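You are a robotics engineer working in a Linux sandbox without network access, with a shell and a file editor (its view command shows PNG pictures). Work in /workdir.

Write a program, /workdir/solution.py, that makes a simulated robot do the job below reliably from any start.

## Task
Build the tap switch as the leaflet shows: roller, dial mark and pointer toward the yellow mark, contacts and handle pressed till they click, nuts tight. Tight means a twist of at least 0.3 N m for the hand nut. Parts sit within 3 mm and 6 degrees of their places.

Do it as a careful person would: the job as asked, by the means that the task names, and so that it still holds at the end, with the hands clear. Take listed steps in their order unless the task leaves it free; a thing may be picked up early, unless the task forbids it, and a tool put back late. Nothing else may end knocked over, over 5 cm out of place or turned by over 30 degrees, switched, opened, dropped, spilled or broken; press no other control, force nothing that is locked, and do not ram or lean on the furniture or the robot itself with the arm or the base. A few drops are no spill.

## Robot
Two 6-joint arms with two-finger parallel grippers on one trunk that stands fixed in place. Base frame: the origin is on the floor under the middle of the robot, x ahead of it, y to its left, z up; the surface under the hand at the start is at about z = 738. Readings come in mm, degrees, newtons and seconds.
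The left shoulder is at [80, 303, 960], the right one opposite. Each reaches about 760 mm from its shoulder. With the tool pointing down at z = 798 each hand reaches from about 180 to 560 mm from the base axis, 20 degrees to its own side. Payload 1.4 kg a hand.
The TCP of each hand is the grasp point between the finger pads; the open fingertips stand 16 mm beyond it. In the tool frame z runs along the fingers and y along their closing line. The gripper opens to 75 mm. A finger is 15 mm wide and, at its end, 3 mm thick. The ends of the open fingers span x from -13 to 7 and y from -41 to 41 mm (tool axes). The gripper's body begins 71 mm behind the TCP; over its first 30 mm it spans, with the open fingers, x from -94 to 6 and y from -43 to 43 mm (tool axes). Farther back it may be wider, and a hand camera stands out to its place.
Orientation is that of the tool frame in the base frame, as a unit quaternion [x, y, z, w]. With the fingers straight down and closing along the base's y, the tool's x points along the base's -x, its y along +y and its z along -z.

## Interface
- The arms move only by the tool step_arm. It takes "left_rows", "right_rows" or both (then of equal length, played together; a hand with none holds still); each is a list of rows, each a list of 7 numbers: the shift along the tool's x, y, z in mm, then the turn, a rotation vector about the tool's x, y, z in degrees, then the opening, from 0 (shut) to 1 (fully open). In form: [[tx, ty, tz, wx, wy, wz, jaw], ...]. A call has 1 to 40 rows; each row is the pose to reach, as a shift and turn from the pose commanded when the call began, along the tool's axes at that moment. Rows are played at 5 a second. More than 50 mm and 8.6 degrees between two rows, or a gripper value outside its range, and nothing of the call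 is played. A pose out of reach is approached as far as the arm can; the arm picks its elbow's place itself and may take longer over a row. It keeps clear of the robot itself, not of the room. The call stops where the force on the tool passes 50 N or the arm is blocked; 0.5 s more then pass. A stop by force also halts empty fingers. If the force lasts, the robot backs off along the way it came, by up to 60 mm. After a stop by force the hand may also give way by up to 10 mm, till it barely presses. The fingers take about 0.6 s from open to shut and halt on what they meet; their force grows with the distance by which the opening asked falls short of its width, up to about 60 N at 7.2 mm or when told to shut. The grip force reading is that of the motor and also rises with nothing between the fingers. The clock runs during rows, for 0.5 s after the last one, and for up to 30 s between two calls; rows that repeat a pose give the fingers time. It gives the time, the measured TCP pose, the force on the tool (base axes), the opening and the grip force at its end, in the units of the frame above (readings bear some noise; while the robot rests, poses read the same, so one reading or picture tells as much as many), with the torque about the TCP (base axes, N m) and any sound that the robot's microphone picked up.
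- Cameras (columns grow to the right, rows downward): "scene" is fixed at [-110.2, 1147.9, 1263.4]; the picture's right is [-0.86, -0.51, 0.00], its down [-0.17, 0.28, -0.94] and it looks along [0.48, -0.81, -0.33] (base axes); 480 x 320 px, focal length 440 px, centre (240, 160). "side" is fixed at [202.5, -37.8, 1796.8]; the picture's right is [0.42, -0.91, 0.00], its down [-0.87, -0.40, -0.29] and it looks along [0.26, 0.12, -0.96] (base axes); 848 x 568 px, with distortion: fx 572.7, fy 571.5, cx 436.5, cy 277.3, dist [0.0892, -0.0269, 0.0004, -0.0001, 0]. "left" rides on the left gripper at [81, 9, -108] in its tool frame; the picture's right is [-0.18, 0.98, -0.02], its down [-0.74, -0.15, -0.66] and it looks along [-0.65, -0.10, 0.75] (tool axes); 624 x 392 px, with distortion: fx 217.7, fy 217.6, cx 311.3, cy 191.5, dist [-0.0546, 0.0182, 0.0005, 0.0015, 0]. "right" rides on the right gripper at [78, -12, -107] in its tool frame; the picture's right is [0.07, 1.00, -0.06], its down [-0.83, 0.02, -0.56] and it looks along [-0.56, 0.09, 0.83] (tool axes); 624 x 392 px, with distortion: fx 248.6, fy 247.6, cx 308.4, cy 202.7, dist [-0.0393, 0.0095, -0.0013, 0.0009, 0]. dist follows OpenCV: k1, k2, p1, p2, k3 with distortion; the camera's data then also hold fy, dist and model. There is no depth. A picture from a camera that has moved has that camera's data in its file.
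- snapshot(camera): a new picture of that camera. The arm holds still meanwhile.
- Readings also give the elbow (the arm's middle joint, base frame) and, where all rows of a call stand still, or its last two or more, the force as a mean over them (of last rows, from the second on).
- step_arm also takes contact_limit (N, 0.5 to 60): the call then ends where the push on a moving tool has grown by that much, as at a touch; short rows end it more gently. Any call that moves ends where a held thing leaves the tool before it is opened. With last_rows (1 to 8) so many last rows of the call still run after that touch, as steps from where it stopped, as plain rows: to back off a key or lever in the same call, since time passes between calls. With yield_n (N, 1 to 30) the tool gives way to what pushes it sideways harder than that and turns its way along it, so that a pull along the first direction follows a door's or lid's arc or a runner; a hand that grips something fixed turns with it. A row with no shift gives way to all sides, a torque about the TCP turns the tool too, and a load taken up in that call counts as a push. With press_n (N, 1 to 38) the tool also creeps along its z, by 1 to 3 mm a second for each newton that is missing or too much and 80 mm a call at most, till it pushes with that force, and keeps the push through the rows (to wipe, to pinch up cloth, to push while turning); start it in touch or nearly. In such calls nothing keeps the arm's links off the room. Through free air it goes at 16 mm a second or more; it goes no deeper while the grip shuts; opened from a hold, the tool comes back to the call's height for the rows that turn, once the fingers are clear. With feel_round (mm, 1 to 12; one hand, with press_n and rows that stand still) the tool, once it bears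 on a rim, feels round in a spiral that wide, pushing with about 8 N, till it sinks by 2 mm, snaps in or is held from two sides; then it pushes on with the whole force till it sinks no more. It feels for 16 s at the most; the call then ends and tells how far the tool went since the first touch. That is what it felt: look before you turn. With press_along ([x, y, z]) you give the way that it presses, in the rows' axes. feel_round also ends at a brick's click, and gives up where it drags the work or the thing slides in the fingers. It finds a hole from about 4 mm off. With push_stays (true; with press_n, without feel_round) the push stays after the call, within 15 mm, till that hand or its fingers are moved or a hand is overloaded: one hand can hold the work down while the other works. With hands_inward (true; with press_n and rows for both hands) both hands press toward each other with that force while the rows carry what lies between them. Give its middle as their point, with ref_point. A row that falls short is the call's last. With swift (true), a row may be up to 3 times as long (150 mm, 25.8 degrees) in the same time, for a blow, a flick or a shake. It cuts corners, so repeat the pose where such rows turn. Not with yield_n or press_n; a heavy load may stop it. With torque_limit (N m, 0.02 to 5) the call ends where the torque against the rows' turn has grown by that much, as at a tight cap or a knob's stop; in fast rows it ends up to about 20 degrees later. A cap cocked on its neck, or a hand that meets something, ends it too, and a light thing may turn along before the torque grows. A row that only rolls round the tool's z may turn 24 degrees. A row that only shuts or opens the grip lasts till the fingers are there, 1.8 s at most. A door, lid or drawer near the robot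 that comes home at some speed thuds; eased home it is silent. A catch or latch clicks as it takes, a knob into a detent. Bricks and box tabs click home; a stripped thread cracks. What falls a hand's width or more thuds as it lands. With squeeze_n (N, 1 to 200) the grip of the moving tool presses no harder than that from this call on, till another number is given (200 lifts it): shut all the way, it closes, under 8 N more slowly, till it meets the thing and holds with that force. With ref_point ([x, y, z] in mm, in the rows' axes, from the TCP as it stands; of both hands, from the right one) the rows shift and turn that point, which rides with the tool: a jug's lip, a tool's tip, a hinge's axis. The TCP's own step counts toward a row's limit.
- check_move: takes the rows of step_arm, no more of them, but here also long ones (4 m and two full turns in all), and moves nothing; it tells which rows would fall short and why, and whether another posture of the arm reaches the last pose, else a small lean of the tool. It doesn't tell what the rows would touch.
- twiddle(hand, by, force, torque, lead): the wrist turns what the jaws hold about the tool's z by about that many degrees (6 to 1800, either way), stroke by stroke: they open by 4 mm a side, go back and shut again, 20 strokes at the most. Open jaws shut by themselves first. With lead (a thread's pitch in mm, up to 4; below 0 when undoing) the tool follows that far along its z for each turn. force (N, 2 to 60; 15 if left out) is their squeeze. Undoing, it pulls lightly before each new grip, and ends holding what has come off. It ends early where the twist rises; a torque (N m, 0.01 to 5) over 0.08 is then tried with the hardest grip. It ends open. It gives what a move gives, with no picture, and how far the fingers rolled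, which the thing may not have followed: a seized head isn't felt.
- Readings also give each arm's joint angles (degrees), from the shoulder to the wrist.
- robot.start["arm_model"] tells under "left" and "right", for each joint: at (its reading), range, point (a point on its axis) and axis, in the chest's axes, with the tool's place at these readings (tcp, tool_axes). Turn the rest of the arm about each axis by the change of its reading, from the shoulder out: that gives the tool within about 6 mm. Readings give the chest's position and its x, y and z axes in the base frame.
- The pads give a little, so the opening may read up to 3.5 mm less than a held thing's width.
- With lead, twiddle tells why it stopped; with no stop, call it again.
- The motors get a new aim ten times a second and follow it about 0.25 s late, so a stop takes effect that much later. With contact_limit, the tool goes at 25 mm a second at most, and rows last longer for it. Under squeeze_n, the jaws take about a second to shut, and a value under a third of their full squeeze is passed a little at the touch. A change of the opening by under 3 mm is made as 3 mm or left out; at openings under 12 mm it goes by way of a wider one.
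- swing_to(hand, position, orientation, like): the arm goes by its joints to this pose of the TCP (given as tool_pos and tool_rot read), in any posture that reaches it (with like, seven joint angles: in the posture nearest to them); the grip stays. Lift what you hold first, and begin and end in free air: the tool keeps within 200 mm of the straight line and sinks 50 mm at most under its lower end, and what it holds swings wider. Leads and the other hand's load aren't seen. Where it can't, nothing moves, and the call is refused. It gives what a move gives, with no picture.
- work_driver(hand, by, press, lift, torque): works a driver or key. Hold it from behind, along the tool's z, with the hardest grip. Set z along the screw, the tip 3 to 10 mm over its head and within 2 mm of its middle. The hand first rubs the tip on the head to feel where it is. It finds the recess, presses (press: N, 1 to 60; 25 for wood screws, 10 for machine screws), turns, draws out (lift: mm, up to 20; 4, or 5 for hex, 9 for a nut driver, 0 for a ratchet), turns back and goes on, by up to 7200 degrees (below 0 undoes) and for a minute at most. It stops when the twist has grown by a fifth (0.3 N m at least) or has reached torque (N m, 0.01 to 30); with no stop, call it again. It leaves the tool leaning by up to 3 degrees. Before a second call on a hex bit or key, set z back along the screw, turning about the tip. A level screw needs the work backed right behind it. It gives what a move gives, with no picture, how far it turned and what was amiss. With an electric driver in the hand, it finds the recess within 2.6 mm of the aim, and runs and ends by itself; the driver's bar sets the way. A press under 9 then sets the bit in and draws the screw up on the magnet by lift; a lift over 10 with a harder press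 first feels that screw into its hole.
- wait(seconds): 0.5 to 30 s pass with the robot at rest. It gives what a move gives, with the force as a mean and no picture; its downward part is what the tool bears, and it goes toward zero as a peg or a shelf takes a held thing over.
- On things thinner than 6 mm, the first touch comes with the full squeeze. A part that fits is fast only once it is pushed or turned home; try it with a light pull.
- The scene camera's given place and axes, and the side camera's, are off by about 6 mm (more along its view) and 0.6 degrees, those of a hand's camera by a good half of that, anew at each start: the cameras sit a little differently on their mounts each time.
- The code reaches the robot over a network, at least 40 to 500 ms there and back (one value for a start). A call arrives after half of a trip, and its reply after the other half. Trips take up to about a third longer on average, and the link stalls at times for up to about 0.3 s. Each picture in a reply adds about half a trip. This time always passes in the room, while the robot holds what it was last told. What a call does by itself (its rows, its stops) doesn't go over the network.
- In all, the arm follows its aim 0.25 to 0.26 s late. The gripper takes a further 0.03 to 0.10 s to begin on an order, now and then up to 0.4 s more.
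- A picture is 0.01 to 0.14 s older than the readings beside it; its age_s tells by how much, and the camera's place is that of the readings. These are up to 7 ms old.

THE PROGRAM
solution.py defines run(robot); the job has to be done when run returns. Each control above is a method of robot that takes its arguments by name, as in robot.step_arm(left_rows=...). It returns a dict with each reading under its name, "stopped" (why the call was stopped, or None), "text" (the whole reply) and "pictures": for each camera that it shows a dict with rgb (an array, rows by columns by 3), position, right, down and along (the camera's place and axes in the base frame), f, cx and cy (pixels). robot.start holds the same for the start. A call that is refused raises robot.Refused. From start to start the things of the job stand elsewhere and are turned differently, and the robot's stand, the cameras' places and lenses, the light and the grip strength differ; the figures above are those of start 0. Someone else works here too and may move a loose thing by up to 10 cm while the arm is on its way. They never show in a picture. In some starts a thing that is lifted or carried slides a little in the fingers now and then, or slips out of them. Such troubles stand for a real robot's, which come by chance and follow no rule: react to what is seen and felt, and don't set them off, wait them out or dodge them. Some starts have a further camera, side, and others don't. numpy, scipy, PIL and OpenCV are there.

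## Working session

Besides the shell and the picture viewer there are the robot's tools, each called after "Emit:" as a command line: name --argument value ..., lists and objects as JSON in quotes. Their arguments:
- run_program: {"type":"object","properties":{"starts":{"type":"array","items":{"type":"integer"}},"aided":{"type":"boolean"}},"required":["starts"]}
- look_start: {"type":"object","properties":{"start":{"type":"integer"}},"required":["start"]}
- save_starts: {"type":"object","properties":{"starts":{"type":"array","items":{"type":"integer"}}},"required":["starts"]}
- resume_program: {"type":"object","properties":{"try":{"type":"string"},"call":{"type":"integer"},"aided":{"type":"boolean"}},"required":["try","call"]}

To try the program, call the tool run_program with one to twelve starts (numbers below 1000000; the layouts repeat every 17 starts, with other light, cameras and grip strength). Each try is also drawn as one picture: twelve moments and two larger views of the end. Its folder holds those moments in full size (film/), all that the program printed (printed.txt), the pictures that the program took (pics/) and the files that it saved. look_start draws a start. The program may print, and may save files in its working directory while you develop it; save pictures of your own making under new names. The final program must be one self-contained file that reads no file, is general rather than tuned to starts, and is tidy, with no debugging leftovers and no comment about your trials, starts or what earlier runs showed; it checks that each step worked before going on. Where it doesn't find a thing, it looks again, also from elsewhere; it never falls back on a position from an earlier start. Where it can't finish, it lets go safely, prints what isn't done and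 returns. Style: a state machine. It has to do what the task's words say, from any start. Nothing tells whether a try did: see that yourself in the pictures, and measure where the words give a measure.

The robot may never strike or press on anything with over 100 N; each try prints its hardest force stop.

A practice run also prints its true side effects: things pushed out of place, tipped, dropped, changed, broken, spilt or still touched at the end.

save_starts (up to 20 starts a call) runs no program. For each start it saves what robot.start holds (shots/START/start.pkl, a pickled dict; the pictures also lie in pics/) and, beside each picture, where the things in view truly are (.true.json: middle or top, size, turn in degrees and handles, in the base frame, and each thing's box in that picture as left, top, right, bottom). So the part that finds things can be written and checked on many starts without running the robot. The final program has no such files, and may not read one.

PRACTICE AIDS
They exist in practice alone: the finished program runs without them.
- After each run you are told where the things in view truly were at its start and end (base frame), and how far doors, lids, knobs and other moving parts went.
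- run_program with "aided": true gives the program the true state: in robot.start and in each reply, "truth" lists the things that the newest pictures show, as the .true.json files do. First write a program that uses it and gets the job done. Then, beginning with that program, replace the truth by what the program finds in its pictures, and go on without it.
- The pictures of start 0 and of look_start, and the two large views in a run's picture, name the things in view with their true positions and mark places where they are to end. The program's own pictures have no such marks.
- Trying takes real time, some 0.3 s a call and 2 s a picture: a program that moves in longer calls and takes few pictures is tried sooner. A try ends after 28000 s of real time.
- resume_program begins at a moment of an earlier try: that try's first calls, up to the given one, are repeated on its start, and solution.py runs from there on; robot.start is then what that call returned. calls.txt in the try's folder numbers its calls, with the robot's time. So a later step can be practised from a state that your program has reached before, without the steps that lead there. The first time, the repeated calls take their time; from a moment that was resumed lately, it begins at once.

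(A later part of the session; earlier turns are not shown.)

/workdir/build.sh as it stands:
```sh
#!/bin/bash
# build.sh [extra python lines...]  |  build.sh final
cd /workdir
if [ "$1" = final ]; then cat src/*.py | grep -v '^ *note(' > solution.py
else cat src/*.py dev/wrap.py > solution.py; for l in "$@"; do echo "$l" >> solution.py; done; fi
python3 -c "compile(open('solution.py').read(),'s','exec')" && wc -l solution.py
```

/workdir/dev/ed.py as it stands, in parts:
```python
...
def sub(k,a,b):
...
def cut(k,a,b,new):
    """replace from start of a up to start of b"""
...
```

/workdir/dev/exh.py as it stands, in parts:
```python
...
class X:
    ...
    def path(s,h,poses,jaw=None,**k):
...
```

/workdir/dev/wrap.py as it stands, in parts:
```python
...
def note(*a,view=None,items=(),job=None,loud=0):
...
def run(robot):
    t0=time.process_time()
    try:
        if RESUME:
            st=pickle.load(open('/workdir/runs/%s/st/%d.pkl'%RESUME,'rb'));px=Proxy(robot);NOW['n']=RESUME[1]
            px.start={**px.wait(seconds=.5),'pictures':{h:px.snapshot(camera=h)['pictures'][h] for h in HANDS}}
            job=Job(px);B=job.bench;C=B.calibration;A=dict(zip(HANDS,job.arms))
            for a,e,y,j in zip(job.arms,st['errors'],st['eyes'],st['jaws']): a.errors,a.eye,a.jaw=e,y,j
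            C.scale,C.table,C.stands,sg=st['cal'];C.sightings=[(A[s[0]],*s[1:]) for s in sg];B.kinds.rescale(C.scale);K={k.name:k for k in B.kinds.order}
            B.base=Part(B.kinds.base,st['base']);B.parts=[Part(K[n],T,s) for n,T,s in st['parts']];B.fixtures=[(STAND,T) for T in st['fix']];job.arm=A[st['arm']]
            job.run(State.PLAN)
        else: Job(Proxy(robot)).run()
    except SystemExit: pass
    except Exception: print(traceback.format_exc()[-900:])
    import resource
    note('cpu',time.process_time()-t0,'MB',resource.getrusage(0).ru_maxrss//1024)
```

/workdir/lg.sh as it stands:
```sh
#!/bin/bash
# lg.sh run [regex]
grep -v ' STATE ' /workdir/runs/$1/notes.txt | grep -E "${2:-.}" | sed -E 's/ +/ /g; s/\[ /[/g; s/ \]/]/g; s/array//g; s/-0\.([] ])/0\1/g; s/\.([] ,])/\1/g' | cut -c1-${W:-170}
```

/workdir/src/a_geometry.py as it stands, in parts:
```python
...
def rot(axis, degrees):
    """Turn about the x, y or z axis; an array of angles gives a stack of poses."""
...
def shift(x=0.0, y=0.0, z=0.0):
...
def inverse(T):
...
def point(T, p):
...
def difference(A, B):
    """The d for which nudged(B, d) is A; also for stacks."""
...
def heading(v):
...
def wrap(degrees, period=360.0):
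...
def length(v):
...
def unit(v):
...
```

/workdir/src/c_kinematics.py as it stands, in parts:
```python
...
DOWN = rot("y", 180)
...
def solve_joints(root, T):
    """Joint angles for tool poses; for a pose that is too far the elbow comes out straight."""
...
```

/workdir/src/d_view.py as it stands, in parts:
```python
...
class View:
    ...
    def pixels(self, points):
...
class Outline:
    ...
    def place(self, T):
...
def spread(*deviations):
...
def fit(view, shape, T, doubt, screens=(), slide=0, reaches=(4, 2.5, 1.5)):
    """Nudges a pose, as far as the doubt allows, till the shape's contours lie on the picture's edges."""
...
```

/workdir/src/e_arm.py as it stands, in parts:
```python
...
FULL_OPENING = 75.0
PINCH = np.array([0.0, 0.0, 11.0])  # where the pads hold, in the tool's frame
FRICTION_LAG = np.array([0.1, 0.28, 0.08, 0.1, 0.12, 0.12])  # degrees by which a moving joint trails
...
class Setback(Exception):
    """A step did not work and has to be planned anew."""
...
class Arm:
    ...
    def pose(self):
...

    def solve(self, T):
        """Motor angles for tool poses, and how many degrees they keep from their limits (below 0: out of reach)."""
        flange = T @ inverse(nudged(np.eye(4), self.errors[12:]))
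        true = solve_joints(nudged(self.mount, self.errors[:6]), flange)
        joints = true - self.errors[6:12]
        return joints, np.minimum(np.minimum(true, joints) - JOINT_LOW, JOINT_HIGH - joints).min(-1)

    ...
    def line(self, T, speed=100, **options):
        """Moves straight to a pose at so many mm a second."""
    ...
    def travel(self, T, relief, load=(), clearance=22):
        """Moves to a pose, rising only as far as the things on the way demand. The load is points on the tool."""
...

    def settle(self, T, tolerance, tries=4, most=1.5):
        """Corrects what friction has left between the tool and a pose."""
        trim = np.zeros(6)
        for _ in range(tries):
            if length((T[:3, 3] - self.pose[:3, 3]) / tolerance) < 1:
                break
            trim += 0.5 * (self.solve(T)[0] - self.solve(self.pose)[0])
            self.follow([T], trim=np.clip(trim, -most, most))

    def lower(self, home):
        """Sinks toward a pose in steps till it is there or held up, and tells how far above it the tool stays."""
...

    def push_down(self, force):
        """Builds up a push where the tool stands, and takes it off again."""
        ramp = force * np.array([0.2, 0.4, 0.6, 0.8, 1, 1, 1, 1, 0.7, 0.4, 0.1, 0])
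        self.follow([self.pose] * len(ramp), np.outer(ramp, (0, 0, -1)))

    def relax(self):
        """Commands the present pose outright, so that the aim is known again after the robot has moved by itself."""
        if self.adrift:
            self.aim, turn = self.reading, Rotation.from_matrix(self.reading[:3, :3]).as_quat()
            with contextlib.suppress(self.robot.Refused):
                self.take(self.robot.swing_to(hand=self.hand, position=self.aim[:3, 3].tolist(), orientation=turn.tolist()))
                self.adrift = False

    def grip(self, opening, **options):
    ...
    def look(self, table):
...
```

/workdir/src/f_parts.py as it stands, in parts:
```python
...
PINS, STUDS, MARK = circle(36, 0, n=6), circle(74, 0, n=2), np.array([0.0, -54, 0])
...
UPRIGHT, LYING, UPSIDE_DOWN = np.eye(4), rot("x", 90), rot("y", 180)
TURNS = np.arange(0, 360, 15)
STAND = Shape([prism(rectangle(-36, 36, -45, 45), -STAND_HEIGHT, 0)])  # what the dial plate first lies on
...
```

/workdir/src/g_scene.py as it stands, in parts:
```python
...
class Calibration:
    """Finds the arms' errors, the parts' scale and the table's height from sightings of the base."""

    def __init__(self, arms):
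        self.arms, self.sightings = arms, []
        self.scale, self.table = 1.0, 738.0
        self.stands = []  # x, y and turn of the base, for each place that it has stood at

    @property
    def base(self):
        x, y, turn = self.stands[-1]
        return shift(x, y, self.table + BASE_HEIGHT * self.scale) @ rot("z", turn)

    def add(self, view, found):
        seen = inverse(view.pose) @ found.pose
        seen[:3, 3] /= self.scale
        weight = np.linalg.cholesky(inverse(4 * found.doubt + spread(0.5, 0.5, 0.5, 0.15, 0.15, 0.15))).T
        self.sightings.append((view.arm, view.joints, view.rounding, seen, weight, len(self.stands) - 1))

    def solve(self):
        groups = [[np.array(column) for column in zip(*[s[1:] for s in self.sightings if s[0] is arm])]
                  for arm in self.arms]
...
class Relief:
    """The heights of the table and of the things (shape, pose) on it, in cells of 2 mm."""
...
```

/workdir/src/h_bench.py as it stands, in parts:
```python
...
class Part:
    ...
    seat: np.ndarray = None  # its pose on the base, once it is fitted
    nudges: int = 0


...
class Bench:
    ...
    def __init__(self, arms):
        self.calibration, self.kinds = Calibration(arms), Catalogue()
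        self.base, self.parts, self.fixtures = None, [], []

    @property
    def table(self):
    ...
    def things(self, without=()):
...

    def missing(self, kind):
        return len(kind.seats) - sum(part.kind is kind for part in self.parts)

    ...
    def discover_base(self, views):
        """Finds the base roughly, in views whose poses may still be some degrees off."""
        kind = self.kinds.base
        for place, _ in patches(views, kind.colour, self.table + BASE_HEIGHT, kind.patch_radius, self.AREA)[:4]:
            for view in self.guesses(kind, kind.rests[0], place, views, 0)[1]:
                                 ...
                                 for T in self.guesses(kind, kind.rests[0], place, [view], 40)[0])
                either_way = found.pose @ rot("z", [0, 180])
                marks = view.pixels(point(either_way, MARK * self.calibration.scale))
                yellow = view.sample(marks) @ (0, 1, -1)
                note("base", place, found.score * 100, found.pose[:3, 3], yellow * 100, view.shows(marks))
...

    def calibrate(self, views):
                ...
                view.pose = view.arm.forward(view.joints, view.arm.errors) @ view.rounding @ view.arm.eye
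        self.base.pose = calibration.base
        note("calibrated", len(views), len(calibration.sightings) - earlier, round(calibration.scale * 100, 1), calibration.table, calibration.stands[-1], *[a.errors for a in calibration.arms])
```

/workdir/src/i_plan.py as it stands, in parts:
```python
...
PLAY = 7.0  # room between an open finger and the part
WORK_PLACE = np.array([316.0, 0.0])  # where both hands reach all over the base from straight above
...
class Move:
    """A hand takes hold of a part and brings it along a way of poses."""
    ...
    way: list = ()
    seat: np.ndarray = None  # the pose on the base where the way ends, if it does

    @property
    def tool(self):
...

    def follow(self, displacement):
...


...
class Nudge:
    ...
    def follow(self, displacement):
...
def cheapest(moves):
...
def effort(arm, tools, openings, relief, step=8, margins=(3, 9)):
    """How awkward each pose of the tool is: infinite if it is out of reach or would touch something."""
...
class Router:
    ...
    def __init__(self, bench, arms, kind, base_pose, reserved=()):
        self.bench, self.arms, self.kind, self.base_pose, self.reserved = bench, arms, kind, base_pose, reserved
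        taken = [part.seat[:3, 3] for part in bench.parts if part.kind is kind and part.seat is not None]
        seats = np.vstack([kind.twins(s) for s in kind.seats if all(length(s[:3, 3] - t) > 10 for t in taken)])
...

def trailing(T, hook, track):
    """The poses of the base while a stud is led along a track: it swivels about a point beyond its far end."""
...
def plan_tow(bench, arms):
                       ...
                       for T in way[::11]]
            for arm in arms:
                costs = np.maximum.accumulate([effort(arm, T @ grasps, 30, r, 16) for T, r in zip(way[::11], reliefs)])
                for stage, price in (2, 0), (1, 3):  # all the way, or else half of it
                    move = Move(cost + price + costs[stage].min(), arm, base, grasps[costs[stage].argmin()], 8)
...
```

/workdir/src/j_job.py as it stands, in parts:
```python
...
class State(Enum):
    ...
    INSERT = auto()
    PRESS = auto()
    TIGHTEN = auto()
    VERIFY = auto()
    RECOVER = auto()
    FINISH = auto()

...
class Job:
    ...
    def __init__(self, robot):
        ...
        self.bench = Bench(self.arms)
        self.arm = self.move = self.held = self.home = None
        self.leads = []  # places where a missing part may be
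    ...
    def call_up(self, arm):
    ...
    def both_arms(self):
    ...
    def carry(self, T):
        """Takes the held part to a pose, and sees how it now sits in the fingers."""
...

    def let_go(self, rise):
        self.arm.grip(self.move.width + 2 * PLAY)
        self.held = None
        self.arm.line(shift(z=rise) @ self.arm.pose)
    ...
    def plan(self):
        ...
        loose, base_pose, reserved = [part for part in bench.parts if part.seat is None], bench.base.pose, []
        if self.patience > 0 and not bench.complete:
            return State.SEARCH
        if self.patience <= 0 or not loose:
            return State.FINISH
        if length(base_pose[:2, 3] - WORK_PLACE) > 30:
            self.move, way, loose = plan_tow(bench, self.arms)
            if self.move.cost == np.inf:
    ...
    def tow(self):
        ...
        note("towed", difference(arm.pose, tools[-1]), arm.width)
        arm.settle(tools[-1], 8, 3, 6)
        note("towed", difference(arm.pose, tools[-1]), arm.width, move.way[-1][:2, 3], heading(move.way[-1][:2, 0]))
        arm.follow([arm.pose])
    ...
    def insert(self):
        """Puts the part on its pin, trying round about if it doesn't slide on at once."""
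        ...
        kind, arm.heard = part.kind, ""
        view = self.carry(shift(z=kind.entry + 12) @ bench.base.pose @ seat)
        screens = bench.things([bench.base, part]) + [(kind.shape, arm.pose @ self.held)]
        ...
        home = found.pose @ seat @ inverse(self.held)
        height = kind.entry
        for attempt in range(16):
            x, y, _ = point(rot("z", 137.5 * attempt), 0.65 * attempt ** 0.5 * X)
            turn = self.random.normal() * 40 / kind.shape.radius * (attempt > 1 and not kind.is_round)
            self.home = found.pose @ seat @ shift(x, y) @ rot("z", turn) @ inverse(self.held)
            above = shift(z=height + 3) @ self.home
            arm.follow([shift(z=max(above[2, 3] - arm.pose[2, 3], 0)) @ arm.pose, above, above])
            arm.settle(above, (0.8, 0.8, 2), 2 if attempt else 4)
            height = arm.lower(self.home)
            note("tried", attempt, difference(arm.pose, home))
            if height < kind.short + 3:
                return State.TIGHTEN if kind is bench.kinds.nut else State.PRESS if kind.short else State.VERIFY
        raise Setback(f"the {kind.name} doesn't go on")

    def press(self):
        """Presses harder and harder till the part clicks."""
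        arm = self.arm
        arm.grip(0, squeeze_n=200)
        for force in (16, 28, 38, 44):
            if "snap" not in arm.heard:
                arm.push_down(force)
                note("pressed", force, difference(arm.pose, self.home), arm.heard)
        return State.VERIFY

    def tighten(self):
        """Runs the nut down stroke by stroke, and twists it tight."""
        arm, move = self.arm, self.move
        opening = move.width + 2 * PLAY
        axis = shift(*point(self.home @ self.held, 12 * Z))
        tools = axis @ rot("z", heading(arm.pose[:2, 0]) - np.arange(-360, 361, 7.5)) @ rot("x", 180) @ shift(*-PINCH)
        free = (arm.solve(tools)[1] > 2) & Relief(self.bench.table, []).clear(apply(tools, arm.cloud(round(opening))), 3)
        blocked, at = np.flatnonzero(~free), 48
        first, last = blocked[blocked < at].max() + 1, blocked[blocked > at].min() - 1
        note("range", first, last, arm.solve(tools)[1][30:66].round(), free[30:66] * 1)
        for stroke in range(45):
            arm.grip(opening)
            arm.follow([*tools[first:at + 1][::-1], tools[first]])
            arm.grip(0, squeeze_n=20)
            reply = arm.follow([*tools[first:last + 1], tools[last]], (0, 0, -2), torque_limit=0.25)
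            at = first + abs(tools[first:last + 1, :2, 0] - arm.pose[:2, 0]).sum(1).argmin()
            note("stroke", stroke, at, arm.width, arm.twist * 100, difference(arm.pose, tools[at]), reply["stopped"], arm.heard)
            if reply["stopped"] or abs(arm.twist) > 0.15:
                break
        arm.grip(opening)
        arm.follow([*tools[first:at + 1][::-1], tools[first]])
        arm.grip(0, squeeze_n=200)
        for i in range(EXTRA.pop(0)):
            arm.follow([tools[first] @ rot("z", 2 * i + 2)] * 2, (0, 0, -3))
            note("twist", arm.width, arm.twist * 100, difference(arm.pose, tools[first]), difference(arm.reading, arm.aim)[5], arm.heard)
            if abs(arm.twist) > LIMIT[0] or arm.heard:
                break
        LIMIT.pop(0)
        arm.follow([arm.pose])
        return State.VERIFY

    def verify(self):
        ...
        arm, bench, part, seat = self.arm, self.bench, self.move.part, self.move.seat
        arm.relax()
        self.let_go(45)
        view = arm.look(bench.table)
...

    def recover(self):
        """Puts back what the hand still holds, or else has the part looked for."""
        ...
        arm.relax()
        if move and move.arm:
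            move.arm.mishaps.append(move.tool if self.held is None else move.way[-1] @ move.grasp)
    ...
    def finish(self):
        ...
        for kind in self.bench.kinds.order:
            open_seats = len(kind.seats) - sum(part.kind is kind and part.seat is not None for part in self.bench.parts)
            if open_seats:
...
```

```bash
cd /workdir && ./lg.sh 019_start12 | head -20; grep -n "step_arm" runs/019_start12/texts.txt | head -24 | cut -c1-210; for r in runs/01[5-7]*; do echo $r; ./lg.sh $(basename $r) towed; done
```

```text
477 979s base 64.8 [-1.1 -0.5 0 0 0.1 0]
484 991s towed [27 0.3 8.8 -0.3 -5.8 1.9] 7.9
487 993s towed [23.8 0.8 8.2 0 -5.1 1.3] 7.9 [316 0] 175.0
509 1046s base [333.3 -0.1] 35.7 [348.1 -0.1 770.4] [1 -4.2] [True True]
509 1046s base [333.3 -0.1] 41.0 [347.5 1.2 773] [41.7 -1.2] [True True]
509 1046s base [333.3 -0.1] 21.3 [334.2 2.3 790.4] [2.5 4.4] [True True]
509 1046s base [333.3 -0.1] 41.9 [347.2 -0.3 773.3] [2.1 -0.4] [True True]
509 1046s base [735.8 -20.6] 20.3 [720.4 -36.9 800.6] [8.8 2] [True False]
509 1046s base [735.8 -20.6] 12.0 [734.2 -49.4 792.8] [16.2 4.3] [True True]
509 1046s base [735.8 -20.6] 0.0 [735.8 -20.6 773.9] [3.2 0.6] [False False]
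509 1046s base [735.8 -20.6] 0.0 [735.8 -20.6 773.9] [-0.1 -1.1] [False False]
541 1104s base [346.9 -20.6] 41.1 [346.5 -1 772.5] [29.5 -3.9] [True True]
541 1104s base [346.9 -20.6] 36.3 [347.2 0.5 773.2] [2 -3.3] [True True]
541 1104s base [346.9 -20.6] 34.6 [349.2 1 772.4] [1.8 -2.2] [True True]
541 1104s base [346.9 -20.6] 34.5 [348.4 -2.1 772.9] [-4.5 1.5] [True True]
541 1104s base [749.4 -0.1] 14.8 [730.7 17.8 763] [2.9 6.5] [True True]
541 1104s base [749.4 -0.1] 20.9 [754.1 -40.9 770.2] [3.9 2] [True True]
541 1104s base [749.4 -0.1] 12.4 [740.9 4.9 780.1] [3.1 1.5] [True True]
541 1104s base [749.4 -0.1] 10.8 [735.8 -16.2 755.3] [2.5 10] [True True]
541 1104s PRINT SURVEY: the base is not to be seen
3:476 979.2 step_arm {'left_rows': 10} [268.2, 10.5, 899.8] 32.5 [0.2, -1.6, -0.3]   {}
4:478 980.7 step_arm {'left_rows': 4} [267.7, 9.4, 847.7] 32.6 [1.4, -0.7, 6.8]   {}
5:479 981.5 step_arm {'left_rows': 1} [267.5, 9.3, 847.5] 32.6 [2.0, -1.4, 9.4]   {}
6:480 982.2 step_arm {'left_rows': 1} [267.5, 9.5, 847.3] 32.5 [1.3, 0.0, 11.3]   {}
7:481 983.0 step_arm {'left_rows': 1} [267.3, 9.4, 847.1] 32.6 [-1.7, 2.6, 10.4]   {}
8:482 983.9 step_arm {'left_rows': 1} [267.1, 9.5, 847.0] 32.6 [-1.6, 3.2, 12.6]   {}
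9:483 985.2 step_arm {'left_rows': 2, 'squeeze_n': 200} [265.8, 10.2, 847.0] 7.6 [-0.2, 2.5, 12.6]   {}
10:484 991.0 step_arm {'left_rows': 26} [262.9, 9.6, 848.4] 7.9 [7.5, -1.6, 4.4]   {}
11:485 991.7 step_arm {'left_rows': 1} [261.4, 10.2, 847.9] 7.9 [8.2, 3.4, 9.5]   {}
12:486 992.6 step_arm {'left_rows': 1} [260.5, 10.3, 848.0] 7.9 [9.3, 5.4, 11.6]   {}
13:487 993.4 step_arm {'left_rows': 1} [259.7, 10.1, 847.9] 7.9 [12.6, 5.8, 13.8]   {}
14:488 994.3 step_arm {'left_rows': 2} [264.7, 10.2, 848.7] 7.8 [0.2, -1.9, -1.7]   {}
15:489 995.5 step_arm {'left_rows': 2} [262.6, 9.5, 849.5] 21.8 [0.0, 0.2, 0.8]   {}
16:490 996.8 step_arm {'left_rows': 4} [262.6, 12.0, 894.0] 21.8 [-0.5, 1.0, -0.9]   {}
17:491 999.4 step_arm {'left_rows': 10} [294.9, 20.5, 912.6] 75.0 [0.1, 0.5, 0.3]   {}
18:493 1005.7 step_arm {'left_rows': 28} [386.8, 59.4, 901.7] 75.0 [-1.3, 1.5, 0.1]   {}
19:495 1011.0 step_arm {'left_rows': 23} [284.9, 40.7, 903.3] 75.0 [0.4, -0.8, 1.1]   {}
20:497 1015.3 step_arm {'left_rows': 18} [290.8, -43.7, 907.5] 75.0 [1.5, -0.7, -0.3]   {}
21:499 1023.4 step_arm {'left_rows': 37} [247.6, 479.3, 964.2] 75.0 [0.0, 0.0, 0.0]   {}
23:501 1028.1 step_arm {'right_rows': 17} [350.1, -77.0, 964.2] 74.5 [-0.8, -0.6, -0.8]   {}
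24:503 1036.9 step_arm {'right_rows': 40} [296.0, -75.3, 900.2] 74.5 [-3.1, -2.0, -0.4]   {}
25:504 1039.2 step_arm {'right_rows': 9} [282.8, -46.9, 904.8] 74.5 [0.3, 1.5, -1.2]   {}
26:506 1042.9 step_arm {'right_rows': 15} [300.4, 26.6, 920.7] 74.5 [-0.3, -2.0, 0.6]   {}
27:508 1046.0 step_arm {'right_rows': 12} [354.0, -125.7, 938.3] 74.5 [1.6, 0.0, 0.3]   {}
runs/015_start11
58 157s towed [2.2 -18.6 -3.7 -3.7 0.3 -0.2] 8.4
61 160s towed [1.1 -12.7 -3 -2.9 0 0] 8.4 [320 0] -37.7
89 258s towed [8.5 -20.8 -1.4 -3.8 -1.3 -0.7] 8.0
92 262s towed [2.3 -10.3 -0.7 -2.3 -1 -1] 8.0 [320 0] -54.5
runs/015_start14
runs/015_start3
84 194s towed [-2.3 16.6 -15.2 4 0.8 0.3] 6.6
87 197s towed [-4.2 14.8 -12 3.4 1 0.9] 6.6 [320 0] -135.7
runs/015_start9
109 298s towed [13.2 4.6 -3.2 1.8 -1.8 -1.4] 7.2
111 300s towed [5.6 2.3 -2.5 0.5 -1 -0.2] 7.2 [320 0] -38.8
runs/016_start11
runs/017_start12
112 228s towed [44.2 -19.8 -10.2 0.6 6 8.8] 0.0
115 231s towed [-6.3 3.2 0.6 0 -0.7 -1] 0.0 [328 0] -169.8
142 292s towed [-11.3 8.7 -5.7 2.7 6.8 2.1] 0.0
143 293s towed [5.8 -4.3 3.3 -1.1 -3.7 -1.1] 0.0 [328 0] -178.3
169 366s towed [14.2 -0.4 -3 0 -3.2 -0.3] 7.8
172 368s towed [13 -0.3 -2.7 -0.2 -3 -0.4] 7.7 [328 0] 173.0
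runs/017_start14
57 148s towed [6.4 2.5 -7.2 1 -0.6 0.1] 7.3
60 152s towed [0.3 3 -6.2 0.3 -0.2 0.3] 7.3 [328 0] 170.0
runs/017_start3
63 149s towed [-3.3 15 -15.7 3.9 0.9 0.5] 6.6
66 152s towed [-3.8 14.4 -13.2 3.3 0.9 0.7] 6.6 [328 0] -134.2
runs/017_start9
87 221s towed [12.6 4.1 -1.7 1.6 -1.4 -1.2] 7.2
90 224s towed [6.9 2.9 -1.1 0.8 -1.3 -0.5] 7.2 [328 0] -40.4
```

```bash
cd /workdir && cat dev/ed.py && cat > tmp/e1.py <<'EOF'
import sys; sys.path.insert(0,'dev')
from ed import *
sub('j','''        if length(base_pose[:2, 3] - WORK_PLACE) > 30:
''','''        if length(base_pose[:2, 3] - WORK_PLACE) > (60 if bench.fitted() else 30) and not bench.fitted(kinds.spacer):
''')
sub('j','''        arm.settle(tools[-1], 8, 3, 6)
''','''        arm.line(tools[-1], 25, trim=arm.strain)
''')
sub('j','''len(kind.seats) - sum(part.kind is kind and part.seat is not None for part in self.bench.parts)''','''len(kind.seats) - len(self.bench.fitted(kind))''')
sub('i','''[part.seat[:3, 3] for part in bench.parts if part.kind is kind and part.seat is not None]''','''[part.seat[:3, 3] for part in bench.fitted(kind)]''')
sub('e','''    def solve(self, T):''','''    @property
    def strain(self):
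        """How many degrees each joint trails its command."""
        return solve_joints(self.mount, self.aim) - self.joints

    def solve(self, T):''')
sub('e','''tries=4, most=1.5):''','''tries=4):''')
sub('e','''np.clip(trim, -most, most)''','''np.clip(trim, -1.5, 1.5)''')
sub('h','''    def missing(self, kind):''','''    def fitted(self, kind=None):
        return [part for part in self.parts if part.seat is not None and kind in (None, part.kind)]

    def missing(self, kind):''')
sub('h','''        kind = self.kinds.base
        for place''','''        kind, plate = self.kinds.base, self.kinds.plate
        mark = point(plate.seats[0], plate.patch) if self.fitted(plate) else MARK * self.calibration.scale
        for place''')
sub('h','''                either_way = found.pose @ rot("z", [0, 180])
                marks = view.pixels(point(either_way, MARK * self.calibration.scale))
''','''                screens = [(part.kind.shape, found.pose @ part.seat) for part in self.fitted()]
                found = fit(view, kind.shape, found.pose, spread(5, 5, 5, 1, 1, 1), screens)
                either_way = found.pose @ rot("z", [0, 180])
                marks = view.pixels(point(either_way, mark))
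''')
sub('i','''            for arm in arms:
                costs = np.maximum.accumulate([effort(arm, T @ grasps, 30, r, 16) for T, r in zip(way[::11], reliefs)])
''','''            pulls = unit(np.gradient(point(way, hook), axis=0))[::11]
            for arm in arms:  # a pull along the pads may draw the stud out from between them
                costs = np.maximum.accumulate([effort(arm, T @ grasps, 30, relief, 16) + ((T @ grasps)[:, :3, 0] @ pull) ** 2
                                               for T, relief, pull in zip(way[::11], reliefs, pulls)])
''')
EOF
python3 tmp/e1.py && ./build.sh "RESUME=('017_start12',471)" "EXTRA=[25,30];LIMIT=[.5,2.5]" "STOP=lambda job: not LIMIT or job.patience<110"
```

```text
import glob
def _f(k): return [f for f in sorted(glob.glob('/workdir/src/*.py')) if f.split('/')[-1].startswith(k)][0] if len(k)==1 else '/workdir/'+k
def sub(k,a,b):
    f=_f(k);s=open(f).read();assert s.count(a)==1,(f,s.count(a),a);open(f,'w').write(s.replace(a,b))
def cut(k,a,b,new):
    """replace from start of a up to start of b"""
    f=_f(k);s=open(f).read();assert s.count(a)==1,(f,s.count(a),a);i=s.index(a);j=s.index(b,i+1) if b else len(s);open(f,'w').write(s[:i]+new+s[j:])
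1657 solution.py
```

Emit:
resume_program --try "017_start12" --call 471 --aided true

```text
start 12: the program ran to its end; ended at 1429 s after 241 calls; force stops 0; side effects: ts nut0 is still touched; ts dial is still touched; picture: runs/020_start12/film.png
truly, at the start (base frame, mm): tap switch base middle [547.0, -1.0, 796.0], turned -115.0 degrees; rotor middle [447.0, -216.0, 783.0], turned 177.0 degrees; spacer middle [279.0, 177.0, 771.0], turned -1.0 degrees; spacer middle [565.0, 257.0, 771.0], turned -18.0 degrees; dial plate middle [614.0, -222.0, 766.0], turned -89.0 degrees; fixed contact middle [322.0, 354.0, 755.0], turned 28.0 degrees; fixed contact middle [555.0, 369.0, 755.0], turned -150.0 degrees; fixed contact middle [363.0, -293.0, 755.0], turned 83.0 degrees; fixed contact middle [385.0, 19.0, 755.0], turned -117.0 degrees; fixed contact middle [320.0, 23.0, 755.0], turned 74.0 degrees; fixed contact middle [396.0, 124.0, 755.0], turned -49.0 degrees; hand nut middle [548.0, 216.0, 757.0], turned 62.0 degrees; hand nut middle [517.0, -160.0, 757.0], turned 138.0 degrees; pointer handle middle [531.0, -406.0, 760.0], turned 50.0 degrees
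truly, at the end (base frame, mm): tap switch base middle [343.0, 1.0, 796.0], turned 173.0 degrees; rotor middle [344.0, 14.0, 811.0], turned 175.0 degrees; spacer middle [266.0, 10.0, 799.0], turned -141.0 degrees; spacer middle [421.0, -8.0, 799.0], turned 156.0 degrees; dial plate middle [343.0, 0.0, 827.0], turned 173.0 degrees; fixed contact middle [380.0, -3.0, 789.0], turned -131.0 degrees; fixed contact middle [305.0, 6.0, 789.0], turned 63.0 degrees; fixed contact middle [358.0, -34.0, 789.0], turned 68.0 degrees; fixed contact middle [320.0, -29.0, 789.0], turned -147.0 degrees; fixed contact middle [328.0, 36.0, 789.0], turned 22.0 degrees; fixed contact middle [365.0, 32.0, 789.0], turned -130.0 degrees; hand nut middle [420.0, -8.0, 841.0], turned -159.0 degrees; hand nut middle [265.0, 10.0, 843.0], turned -110.0 degrees; pointer handle middle [531.0, -406.0, 760.0], turned 50.0 degrees; leaflet middle [791.0, 73.0, 876.0], turned -89.0 degrees
```

```bash
cd /workdir && W=110 ./lg.sh 020_start12 | awk '/stroke/{n++; if(n%5&&$0!~/stopped|torque/)next}1' | head -90
```

```text
479 986s right hand nut Move 0.2 69.8 100.0 [522.4 -161.8 744.5] [-0.9 -0.8 0 0 0 -1.6] [ov1]
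480 988s down [-0.1 -0.2 1.2 0.2 0.1 -0.1]
481 990s gripped 28.8 29.4 [-0.9 -1 -1 -0.1 0.1 -0.2]
483 994s in hand 60.1 66.4 72.1 [-0.8 0.1 0.3 0 -0.7 0] 28.8 [ov2]
483 994s base 81.4 40.6 [0.5 0.8 -1.5 -0.3 0 -0.1] [ov3]
486 998s lower 4.4 [0.5 -0.8 6.7 -0.1 0 0]
487 999s lower -3 [0 -0.3 6.4 -0.1 0.1 0.1]
487 999s tried 0 [0 -0.3 6.4 -0.1 0.1 0.1]
487 999s range 20 51 [30 30 30 29 29 29 29 29 29 29 30 30 31 31 32 33 33 34 29 21 14 6 -2 -10 -18 -26 -35 -43 
507 1083s stroke 4 25 29.2 1.0 [0.2 -0.8 0.1 -0.2 0 3.6] stopped in row 6 (right hand): the torque grew by the
511 1088s twist 28.7 4.0 [-1.6 -0.7 -1.4 -0.2 0.5 -1.1] 0.9 
512 1089s twist 28.7 7.0 [-2 -0.3 -1.3 -0.3 0.4 -3.3] 0.7 
513 1090s twist 28.7 3.0 [-1.2 -0.7 -1.3 0 0.4 -4.9] 1.3 
514 1091s twist 28.7 -2.0 [-1.1 -0.7 -1.3 -0.2 0.6 -7.4] 0.7 
515 1092s twist 28.7 3.0 [-1.7 -0.4 -1.3 0.1 0.5 -9] 1.0 
516 1093s twist 28.7 3.0 [-2.1 0 -1.5 -0.1 0.4 -10.8] 1.2 
517 1094s twist 28.7 0.0 [-1.1 -0.4 -1.5 0 0.4 -13.2] 1.0 
518 1095s twist 28.7 2.0 [-1.8 -0.1 -1.2 0 0.6 -15.2] 0.9 
519 1096s twist 28.7 4.0 [-1.5 -0.3 -1.3 -0.3 0.6 -17.4] 0.7 
520 1097s twist 28.7 2.0 [-1.2 -0.4 -1.3 0.1 0.6 -18.8] 1.3 
521 1098s twist 28.7 1.0 [-2.1 0.1 -1.3 0 0.5 -21] 1.1 
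522 1099s twist 28.7 1.0 [-0.9 -0.4 -1.4 -0.1 0.5 -23.2] 1.0 
523 1100s twist 28.7 5.0 [-1.6 0 -1.3 0 0.5 -25] 1.0 
524 1101s twist 28.7 4.0 [-0.9 -0.6 -1.5 -0.2 0.5 -27.6] 0.7 
525 1102s twist 28.7 5.0 [-1.2 -0.3 -1.4 0 0.4 -29] 1.1 
526 1103s twist 28.6 4.0 [-0.8 -0.2 -1.3 -0.1 0.4 -31.6] 0.6 
527 1104s twist 28.6 2.0 [-0.9 -0.4 -1.4 -0.1 0.4 -32.8] 1.4 
528 1105s twist 28.6 6.0 [-0.9 -0.6 -1.6 -0.2 0.4 -35.3] 0.9 
529 1106s twist 28.6 5.0 [-1.1 -0.1 -1.8 0 0.3 -37] 1.1 
530 1106s twist 28.6 4.0 [-0.9 -0.4 -1.8 0 0.4 -38.8] 1.4 
531 1108s twist 28.6 7.0 [-0.8 -0.3 -1.8 -0.2 0.3 -41.3] 0.9 
532 1108s twist 28.6 4.0 [-0.9 -0.2 -1.8 -0.2 0.3 -43.5] 0.7 
533 1109s twist 28.6 6.0 [-0.7 -0.3 -1.8 -0.2 0.3 -45.1] 1.2 
534 1110s twist 28.6 7.0 [-0.8 -0.1 -1.7 -0.1 0.3 -47.4] 0.9 
535 1111s twist 28.6 4.0 [-0.6 -0.3 -1.9 -0.1 0.4 -48.9] 1.3 
539 1114s seated hand nut 88.0 72.4 [0.1 0.2 5.2 0 -0.1 0.5] [ov4]
542 1127s left hand nut Move 0.2 84.6 100.0 [552.8 216.3 744.5] [-0.1 2.1 0 0 0 0.9] [ov5]
543 1129s down [1.6 0.6 -1.4 0.1 0.1 0.1]
544 1131s gripped 28.8 29.4 [0.6 0.7 -2.2 0.1 0.4 0.1]
546 1135s in hand 63.4 72.5 71.3 [-1.3 -0.1 0.7 0 -1.4 0] 28.8 [ov6]
546 1135s base 82.8 25.3 [0.8 0.1 -1 -0.2 0 0] [ov7]
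550 1139s lower 4.3 [1 1.9 6 0.4 0.4 0.2]
551 1140s lower -3 [1.1 2.1 5.8 0.1 0.4 0.2]
551 1140s tried 0 [1.1 2.1 5.8 0.1 0.4 0.2]
551 1140s range 47 54 [7 -1 -8 -16 -24 -33 -41 -49 -57 -58 -50 -42 -34 -26 -18 -10 -2 6 14 19 17 14 10 7 3 -1 
571 1180s stroke 4 54 28.9 1.0 [2.2 1.2 -2.4 0.1 0.4 0.5] None 
591 1221s stroke 9 54 29.2 6.0 [1.5 1.2 -3.9 0.3 0.9 0.6] None 
611 1261s stroke 14 54 29.2 8.0 [2.8 2.1 -2.3 0.3 0.8 0.9] None 
631 1303s stroke 19 54 29.0 4.0 [1.7 1.2 -0.2 0.3 0.4 0.6] None 
651 1343s stroke 24 54 29.0 1.0 [1.8 1.1 -2.6 0.2 0.8 0.3] None 
671 1385s stroke 29 54 29.0 7.0 [1.9 1.6 -2 0.5 0.6 0.8] None 
675 1392s stroke 30 50 29.0 2.0 [1.2 1.8 -1.4 0.7 0.4 -2.3] stopped in row 5 (left hand): the torque grew by t
679 1397s twist 28.8 2.0 [0.5 1.4 -2.2 0.5 0 -1.3] 0.7 
680 1398s twist 28.8 2.0 [-0.5 0.4 -2.1 0.4 0 -2.8] 1.4 
681 1399s twist 28.8 5.0 [-0.2 0.9 -2.2 0.4 0 -5.2] 0.8 
682 1400s twist 28.8 -1.0 [-0.1 1.2 -2.2 0.3 0 -6.9] 1.1 
683 1401s twist 28.8 2.0 [-0.3 0.8 -2.3 0.5 0.2 -9.2] 0.9 
684 1402s twist 28.8 0.0 [0 1.2 -2.1 0.4 0.2 -11.3] 0.7 
685 1403s twist 28.8 1.0 [0 1.1 -2.2 0.3 0.1 -13.1] 1.0 
686 1404s twist 28.8 1.0 [-0.2 1 -2.2 0.4 0 -15.3] 0.8 
687 1405s twist 28.8 5.0 [-0.1 1 -2.3 0.2 0 -17.4] 0.7 
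688 1406s twist 28.8 3.0 [-0.2 0.9 -2.1 0.3 -0.1 -19.3] 0.9 
689 1407s twist 28.8 3.0 [-0.3 0.9 -2.3 0.3 0.1 -21.3] 0.9 
690 1408s twist 28.8 2.0 [-0.3 0.5 -2.5 0.4 0 -22.7] 1.5 
691 1408s twist 28.8 3.0 [0 1.1 -2.3 0.3 0 -25] 1.1 
692 1410s twist 28.8 5.0 [-0.5 0.2 -2.3 0.3 0 -26.9] 1.4 
693 1410s twist 28.8 5.0 [-0.2 0.7 -2.3 0.2 0 -28.9] 1.2 
694 1411s twist 28.8 -1.0 [-0.5 0.3 -2.2 0.2 0 -31.1] 1.0 
695 1412s twist 28.8 5.0 [0.1 1.2 -2.4 0.1 0 -32.9] 1.2 
696 1413s twist 28.8 7.0 [-0.3 0.3 -1.8 0.1 0 -35.3] 0.9 
697 1414s twist 28.8 -1.0 [-0.5 0.5 -2.2 0.1 0.3 -37.4] 0.9 
698 1415s twist 28.8 6.0 [-0.8 0.2 -2.3 0.1 0.6 -39.4] 0.8 
699 1416s twist 28.8 1.0 [-0.8 0.2 -2.1 0.1 0.4 -41] 1.2 
700 1417s twist 28.7 0.0 [-1 -0.2 -2.4 -0.1 0.3 -42.9] 1.3 
701 1418s twist 28.7 9.0 [-1.4 -0.1 -2.7 0.1 0.4 -45.1] 1.2 
702 1419s twist 28.7 0.0 [-0.9 -0.3 -2.3 -0.1 0.2 -47] 1.3 
703 1420s twist 28.7 -2.0 [-0.6 -0.1 -2.5 -0.1 0.4 -49.1] 1.1 
704 1421s twist 28.7 0.0 [-0.9 -0.2 -2.4 -0.1 0.2 -51] 1.3 
705 1422s twist 28.7 7.0 [-0.5 -0.1 -2.1 -0.2 0.3 -53.2] 1.0 
706 1423s twist 28.7 0.0 [-0.6 -0.2 -2.2 -0.2 0.4 -55.1] 1.2 
707 1424s twist 28.7 1.0 [-0.6 0 -2.5 -0.3 0.5 -57.1] 1.2 
708 1425s twist 28.7 -2.0 [-1.1 -0.1 -2.5 -0.3 0.5 -59] 1.2 
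712 1429s seated hand nut 82.9 66.5 [0 -0.3 2.6 0.3 0.1 0] [ov8]
712 1429s cpu 2.1 MB 119
```

```bash
cd /workdir && cat > tmp/e2.py <<'EOF'
import sys; sys.path.insert(0,'dev')
from ed import *
cut('j','    def press(self):','    def recover(self):','''    def press(self):
        """Presses the held part harder and harder till it clicks."""
        self.arm.grip(0, squeeze_n=200)
        self.move.part.fast = self.arm.press_home()
        return State.VERIFY

    def verify(self):
        """Lets go and sees whether the part sits in its place."""
        bench, part, seat = self.bench, self.move.part, self.move.seat
        self.let_go(45)
        part.seat = seat
        view = self.arm.look(bench.table)
        home = self.sight_base(view) @ seat
        found = fit(view, part.kind.shape, home, spread(0.4, 0.4, 6, 0.5, 0.5, 3), bench.things([part]), 12)
        note("seated", part.kind.name, part.fast, found.score * 100, difference(found.pose, home), view=view, items=[(part.kind.shape, found.pose)], loud=1)
        part.fast = part.fast or not part.kind.short
        return State.PLAN

    def press_again(self):
        """Presses a part home with shut fingers on its top."""
        bench, move = self.bench, self.move
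        arm = self.call_up(move.arm)
        arm.jaw = 0
        arm.travel(shift(z=35) @ move.tool, bench.relief())
        tool = self.sight_base(arm.look(bench.table)) @ move.part.seat @ move.grasp
        arm.line(shift(z=5) @ tool, 50)
        arm.settle(shift(z=5) @ tool, (0.8, 0.8, 2))
        arm.heard = ""
        arm.lower(tool)
        move.part.fast = arm.press_home()
        arm.line(shift(z=35) @ tool)
        if not move.part.fast:
            raise Setback(f"the {move.part.kind.name} doesn't click")
        return State.PLAN

    def tighten(self):
        """Runs a nut down in long strokes, and goes on in small steps with the hardest grip where it resists."""
        bench, move = self.bench, self.move
        arm, roll, turned, wary = self.call_up(move.arm), move.sweep / 2, 0, 0
        arm.jaw = move.width + 2 * PLAY
        arm.travel(shift(z=35) @ move.tool @ rot("z", roll), bench.relief())
        start = self.sight_base(arm.look(bench.table)) @ move.part.seat @ move.grasp

        def roll_by(degrees, **options):
            tools = start @ rot("z", roll + np.linspace(0, degrees, int(abs(degrees) / 7.6) + 2)[1:])
            return arm.follow([*tools, tools[-1]], **options)

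        arm.line(start @ rot("z", roll), 50)
        while turned < 3200 and not move.part.fast:
            if roll > move.sweep - 4:
                back = roll // LOBE * LOBE or roll  # whole lobes, so that the shutting fingers don't turn the nut
                arm.grip(move.width + 2 * PLAY)
                roll_by(-back)
                roll -= back
            if arm.jaw:
                arm.grip(0, squeeze_n=25)
                if abs(arm.width - move.width) > 5:
                    raise Setback("the fingers missed the hand nut")
            stroke = 4 if wary else move.sweep - roll
            reply = roll_by(stroke, squeeze_n=200) if wary else roll_by(stroke, squeeze_n=25, torque_limit=0.25)
            if reply["stopped"]:
                stroke = wrap(heading((inverse(start) @ arm.pose)[:2, 0]) - roll - stroke / 2) + stroke / 2
            roll, turned = roll + stroke, turned + stroke
            note("stroke", wary, roll, turned, arm.width, arm.twist * 100, difference(arm.pose, start @ rot("z", roll)), arm.strain[5], bool(reply["stopped"]), arm.heard)
            move.part.fast = bool(wary) and arm.twist > LIMIT[0]
            wary = 2 if reply["stopped"] or arm.twist > 0.17 else max(wary - 1, 0)
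        LIMIT.pop(0)
        arm.follow([arm.pose])
        self.let_go(35)
        if not move.part.fast:
            raise Setback("the hand nut doesn't get tight")
        return State.PLAN

''')
sub('j','''    PRESS = auto()
    TIGHTEN = auto()
    VERIFY = auto()
''','''    PRESS = auto()
    VERIFY = auto()
    PRESS_AGAIN = auto()
    TIGHTEN = auto()
''')
sub('j','''    def let_go(self, rise):''','''    def sight_base(self, view):
        """The base's pose as one view has it, which makes up for the arm's errors in that posture."""
        bench, part = self.bench, self.move.part
        if self.held is not None:
            part.pose = self.arm.pose @ self.held
        found = fit(view, bench.kinds.base.shape, bench.base.pose, spread(4, 4, 3, 0.5, 0.5, 2), bench.things([bench.base]), 12)
        note("base", found.score * 100, found.share * 100, difference(found.pose, bench.base.pose), view=view, items=[(bench.kinds.base.shape, found.pose)])
        if found.score < bench.SURE:
            bench.base_moved = True
            raise Setback("the base is not where it was")
        return found.pose

    def let_go(self, rise):''')
cut('j','''        view = self.carry(shift(z=kind.entry + 12)''','''        height = kind.entry
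''','''        place = self.sight_base(self.carry(shift(z=kind.entry + 12) @ bench.base.pose @ seat)) @ seat
''')
sub('j','''            self.home = found.pose @ seat @ shift(x, y) @ rot("z", turn) @ inverse(self.held)
            above = shift(z=height + 3) @ self.home
''','''            home = place @ shift(x, y) @ rot("z", turn) @ inverse(self.held)
            above = shift(z=height + 3) @ home
''')
sub('j','''arm.lower(self.home)
            note("tried", attempt, difference(arm.pose, home))''','''arm.lower(home)
            note("tried", attempt, difference(arm.pose, place @ inverse(self.held)))''')
sub('j','''State.TIGHTEN if kind is bench.kinds.nut else State.PRESS if kind.short else State.VERIFY''','''State.PRESS if kind in (bench.kinds.contact, bench.kinds.handle) else State.VERIFY''')
sub('j','self.held = self.home = None','self.held = None')
sub('j','''        if self.patience > 0 and not bench.complete:
            return State.SEARCH
        if self.patience <= 0 or not loose:
            return State.FINISH
''','''        if self.patience <= 0:
            return State.FINISH
        if bench.base_moved:
            return State.FIND_BASE
        for part in bench.fitted():
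            if not part.fast:
                self.move = plan_twist(bench, self.both_arms(), part) if part.kind is kinds.nut else plan_press(bench, self.arms, part)
                return State.FINISH if self.move.cost == np.inf else State.TIGHTEN if part.kind is kinds.nut else State.PRESS_AGAIN
        if not bench.complete:
            return State.SEARCH
        if not loose:
            return State.FINISH
''')
sub('j','''        arm.relax()
        if move and move.arm:''','''        if move and move.arm:''')
sub('h','''        self.base, self.parts, self.fixtures = None, [], []
''','''        self.base, self.parts, self.fixtures = None, [], []
        self.base_moved = False
''')
sub('h','''        self.base.pose = calibration.base
''','''        self.base.pose, self.base_moved = calibration.base, False
''')
sub('g','''    nudges: int = 0''','''    fast: bool = False  # whether it has also been pressed home or tightened
    nudges: int = 0''')
cut('e','    def push_down(self','    def relax(self','''    def press_home(self):
        """Builds up a push where the tool stands and takes it off again, harder each time, till something clicks."""
        ramp = np.outer([0.2, 0.4, 0.6, 0.8, 1, 1, 1, 1, 0.7, 0.4, 0.1, 0], (0, 0, -1))
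        for force in (16, 28, 38, 44):
            if "snap" not in self.heard:
                self.follow([self.pose] * len(ramp), force * ramp)
                note("pressed", force, self.pose[:3, 3], self.heard)
        return "snap" in self.heard

''')
sub('i','''    seat: np.ndarray = None  # the pose on the base where the way ends, if it does
''','''    seat: np.ndarray = None  # the pose on the base where the way ends, if it does
    sweep: float = 0.0  # how far the hand can roll from its grasp
''')
sub('i','''def trailing(T, hook, track):''','''def plan_press(bench, arms, part):
    """The best way to put shut fingers on top of a fitted part."""
    T, moves = bench.base.pose @ part.seat, []
    grasps = shift(z=part.kind.shape.corners[:, 2].max() + FINGERTIP) @ DOWN @ rot("z", TURNS)
    for arm in arms:
        costs = effort(arm, shift(z=Relief.HEADROOM) @ T @ grasps, 0, bench.relief([part]))
        moves.append(Move(costs.min(), arm, part, grasps[costs.argmin()], 0, [T]))
    return cheapest(moves)


def plan_twist(bench, arms, nut):
    """The hand and the grasp with which a nut can be turned in long strokes."""
    T, width, moves = bench.base.pose @ nut.seat, nut.kind.widths[0], []
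    grasps = shift(z=12) @ DOWN @ shift(*-PINCH) @ rot("z", np.arange(0, 720, 5))
    for rank, arm in enumerate(arms):
        free = np.isfinite(effort(arm, T @ grasps, width + 2 * PLAY, Relief(bench.table, [])))
        for first, after in np.flatnonzero(np.diff(np.pad(free, 1))).reshape(-1, 2):
            sweep = 5 * (after - 1 - first)
            if sweep >= 20:
                moves.append(Move(100 / sweep + 0.3 * rank, arm, nut, grasps[first], width, [T], sweep=sweep))
    return cheapest(moves)


def trailing(T, hook, track):''')
sub('e','''PINCH = np.array''','''FINGERTIP = 14.5  # how far the shut fingers reach beyond the tool's origin
PINCH = np.array''')
sub('f','''TURNS = np.arange''','''LOBE = 45  # degrees from one lobe of a hand nut to the next
TURNS = np.arange''')
sub('dev/wrap.py','B.parts=[Part(K[n],T,s) for','B.parts=[Part(K[n],T,s,s is not None) for')
EOF
python3 tmp/e2.py && ./build.sh "RESUME=('017_start12',471)" "LIMIT=[.6,1.6]" "STOP=lambda job: not LIMIT or job.patience<105"
```

```text
Traceback (most recent call last):
  File "/workdir/tmp/e2.py", line 137, in <module>
    sub('g','''    nudges: int = 0''','''    fast: bool = False  # whether it has also been pressed home or tightened
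    ~~~^^^^^^^^^^^^^^^^^^^^^^^^^^^^^^^^^^^^^^^^^^^^^^^^^^^^^^^^^^^^^^^^^^^^^^^^^^^^^^^^^^^^^^^^^^^^^^^^^^^^^^^^^^^^^^
  File "/workdir/dev/ed.py", line 4, in sub
    f=_f(k);s=open(f).read();assert s.count(a)==1,(f,s.count(a),a);open(f,'w').write(s.replace(a,b))
                                    ^^^^^^^^^^^^^
AssertionError: ('/workdir/src/g_scene.py', 0, '    nudges: int = 0')
```

Emit:
resume_program --try "017_start12" --call 471 --aided true

```text
start 12: the program ran to its end; ended at 1606 s after 320 calls; force stops 0; side effects: ts nut0 is still touched; ts dial is still touched; picture: runs/021_start12/film.png
truly, at the start (base frame, mm): tap switch base middle [547.0, -1.0, 796.0], turned -115.0 degrees; rotor middle [447.0, -216.0, 783.0], turned 177.0 degrees; spacer middle [279.0, 177.0, 771.0], turned -1.0 degrees; spacer middle [565.0, 257.0, 771.0], turned -18.0 degrees; dial plate middle [614.0, -222.0, 766.0], turned -89.0 degrees; fixed contact middle [322.0, 354.0, 755.0], turned 28.0 degrees; fixed contact middle [555.0, 369.0, 755.0], turned -150.0 degrees; fixed contact middle [363.0, -293.0, 755.0], turned 83.0 degrees; fixed contact middle [385.0, 19.0, 755.0], turned -117.0 degrees; fixed contact middle [320.0, 23.0, 755.0], turned 74.0 degrees; fixed contact middle [396.0, 124.0, 755.0], turned -49.0 degrees; hand nut middle [548.0, 216.0, 757.0], turned 62.0 degrees; hand nut middle [517.0, -160.0, 757.0], turned 138.0 degrees; pointer handle middle [531.0, -406.0, 760.0], turned 50.0 degrees
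truly, at the end (base frame, mm): tap switch base middle [343.0, 1.0, 796.0], turned 173.0 degrees; rotor middle [344.0, 14.0, 811.0], turned 175.0 degrees; spacer middle [266.0, 10.0, 799.0], turned -141.0 degrees; spacer middle [421.0, -8.0, 799.0], turned 156.0 degrees; dial plate middle [343.0, 0.0, 826.0], turned 173.0 degrees; fixed contact middle [380.0, -3.0, 789.0], turned -131.0 degrees; fixed contact middle [305.0, 6.0, 789.0], turned 63.0 degrees; fixed contact middle [358.0, -33.0, 789.0], turned 68.0 degrees; fixed contact middle [320.0, -29.0, 789.0], turned -147.0 degrees; fixed contact middle [328.0, 36.0, 789.0], turned 22.0 degrees; fixed contact middle [365.0, 32.0, 789.0], turned -130.0 degrees; hand nut middle [420.0, -8.0, 840.0], turned -110.0 degrees; hand nut middle [265.0, 10.0, 840.0], turned 31.0 degrees; pointer handle middle [531.0, -406.0, 760.0], turned 50.0 degrees; leaflet middle [791.0, 73.0, 876.0], turned -89.0 degrees
```

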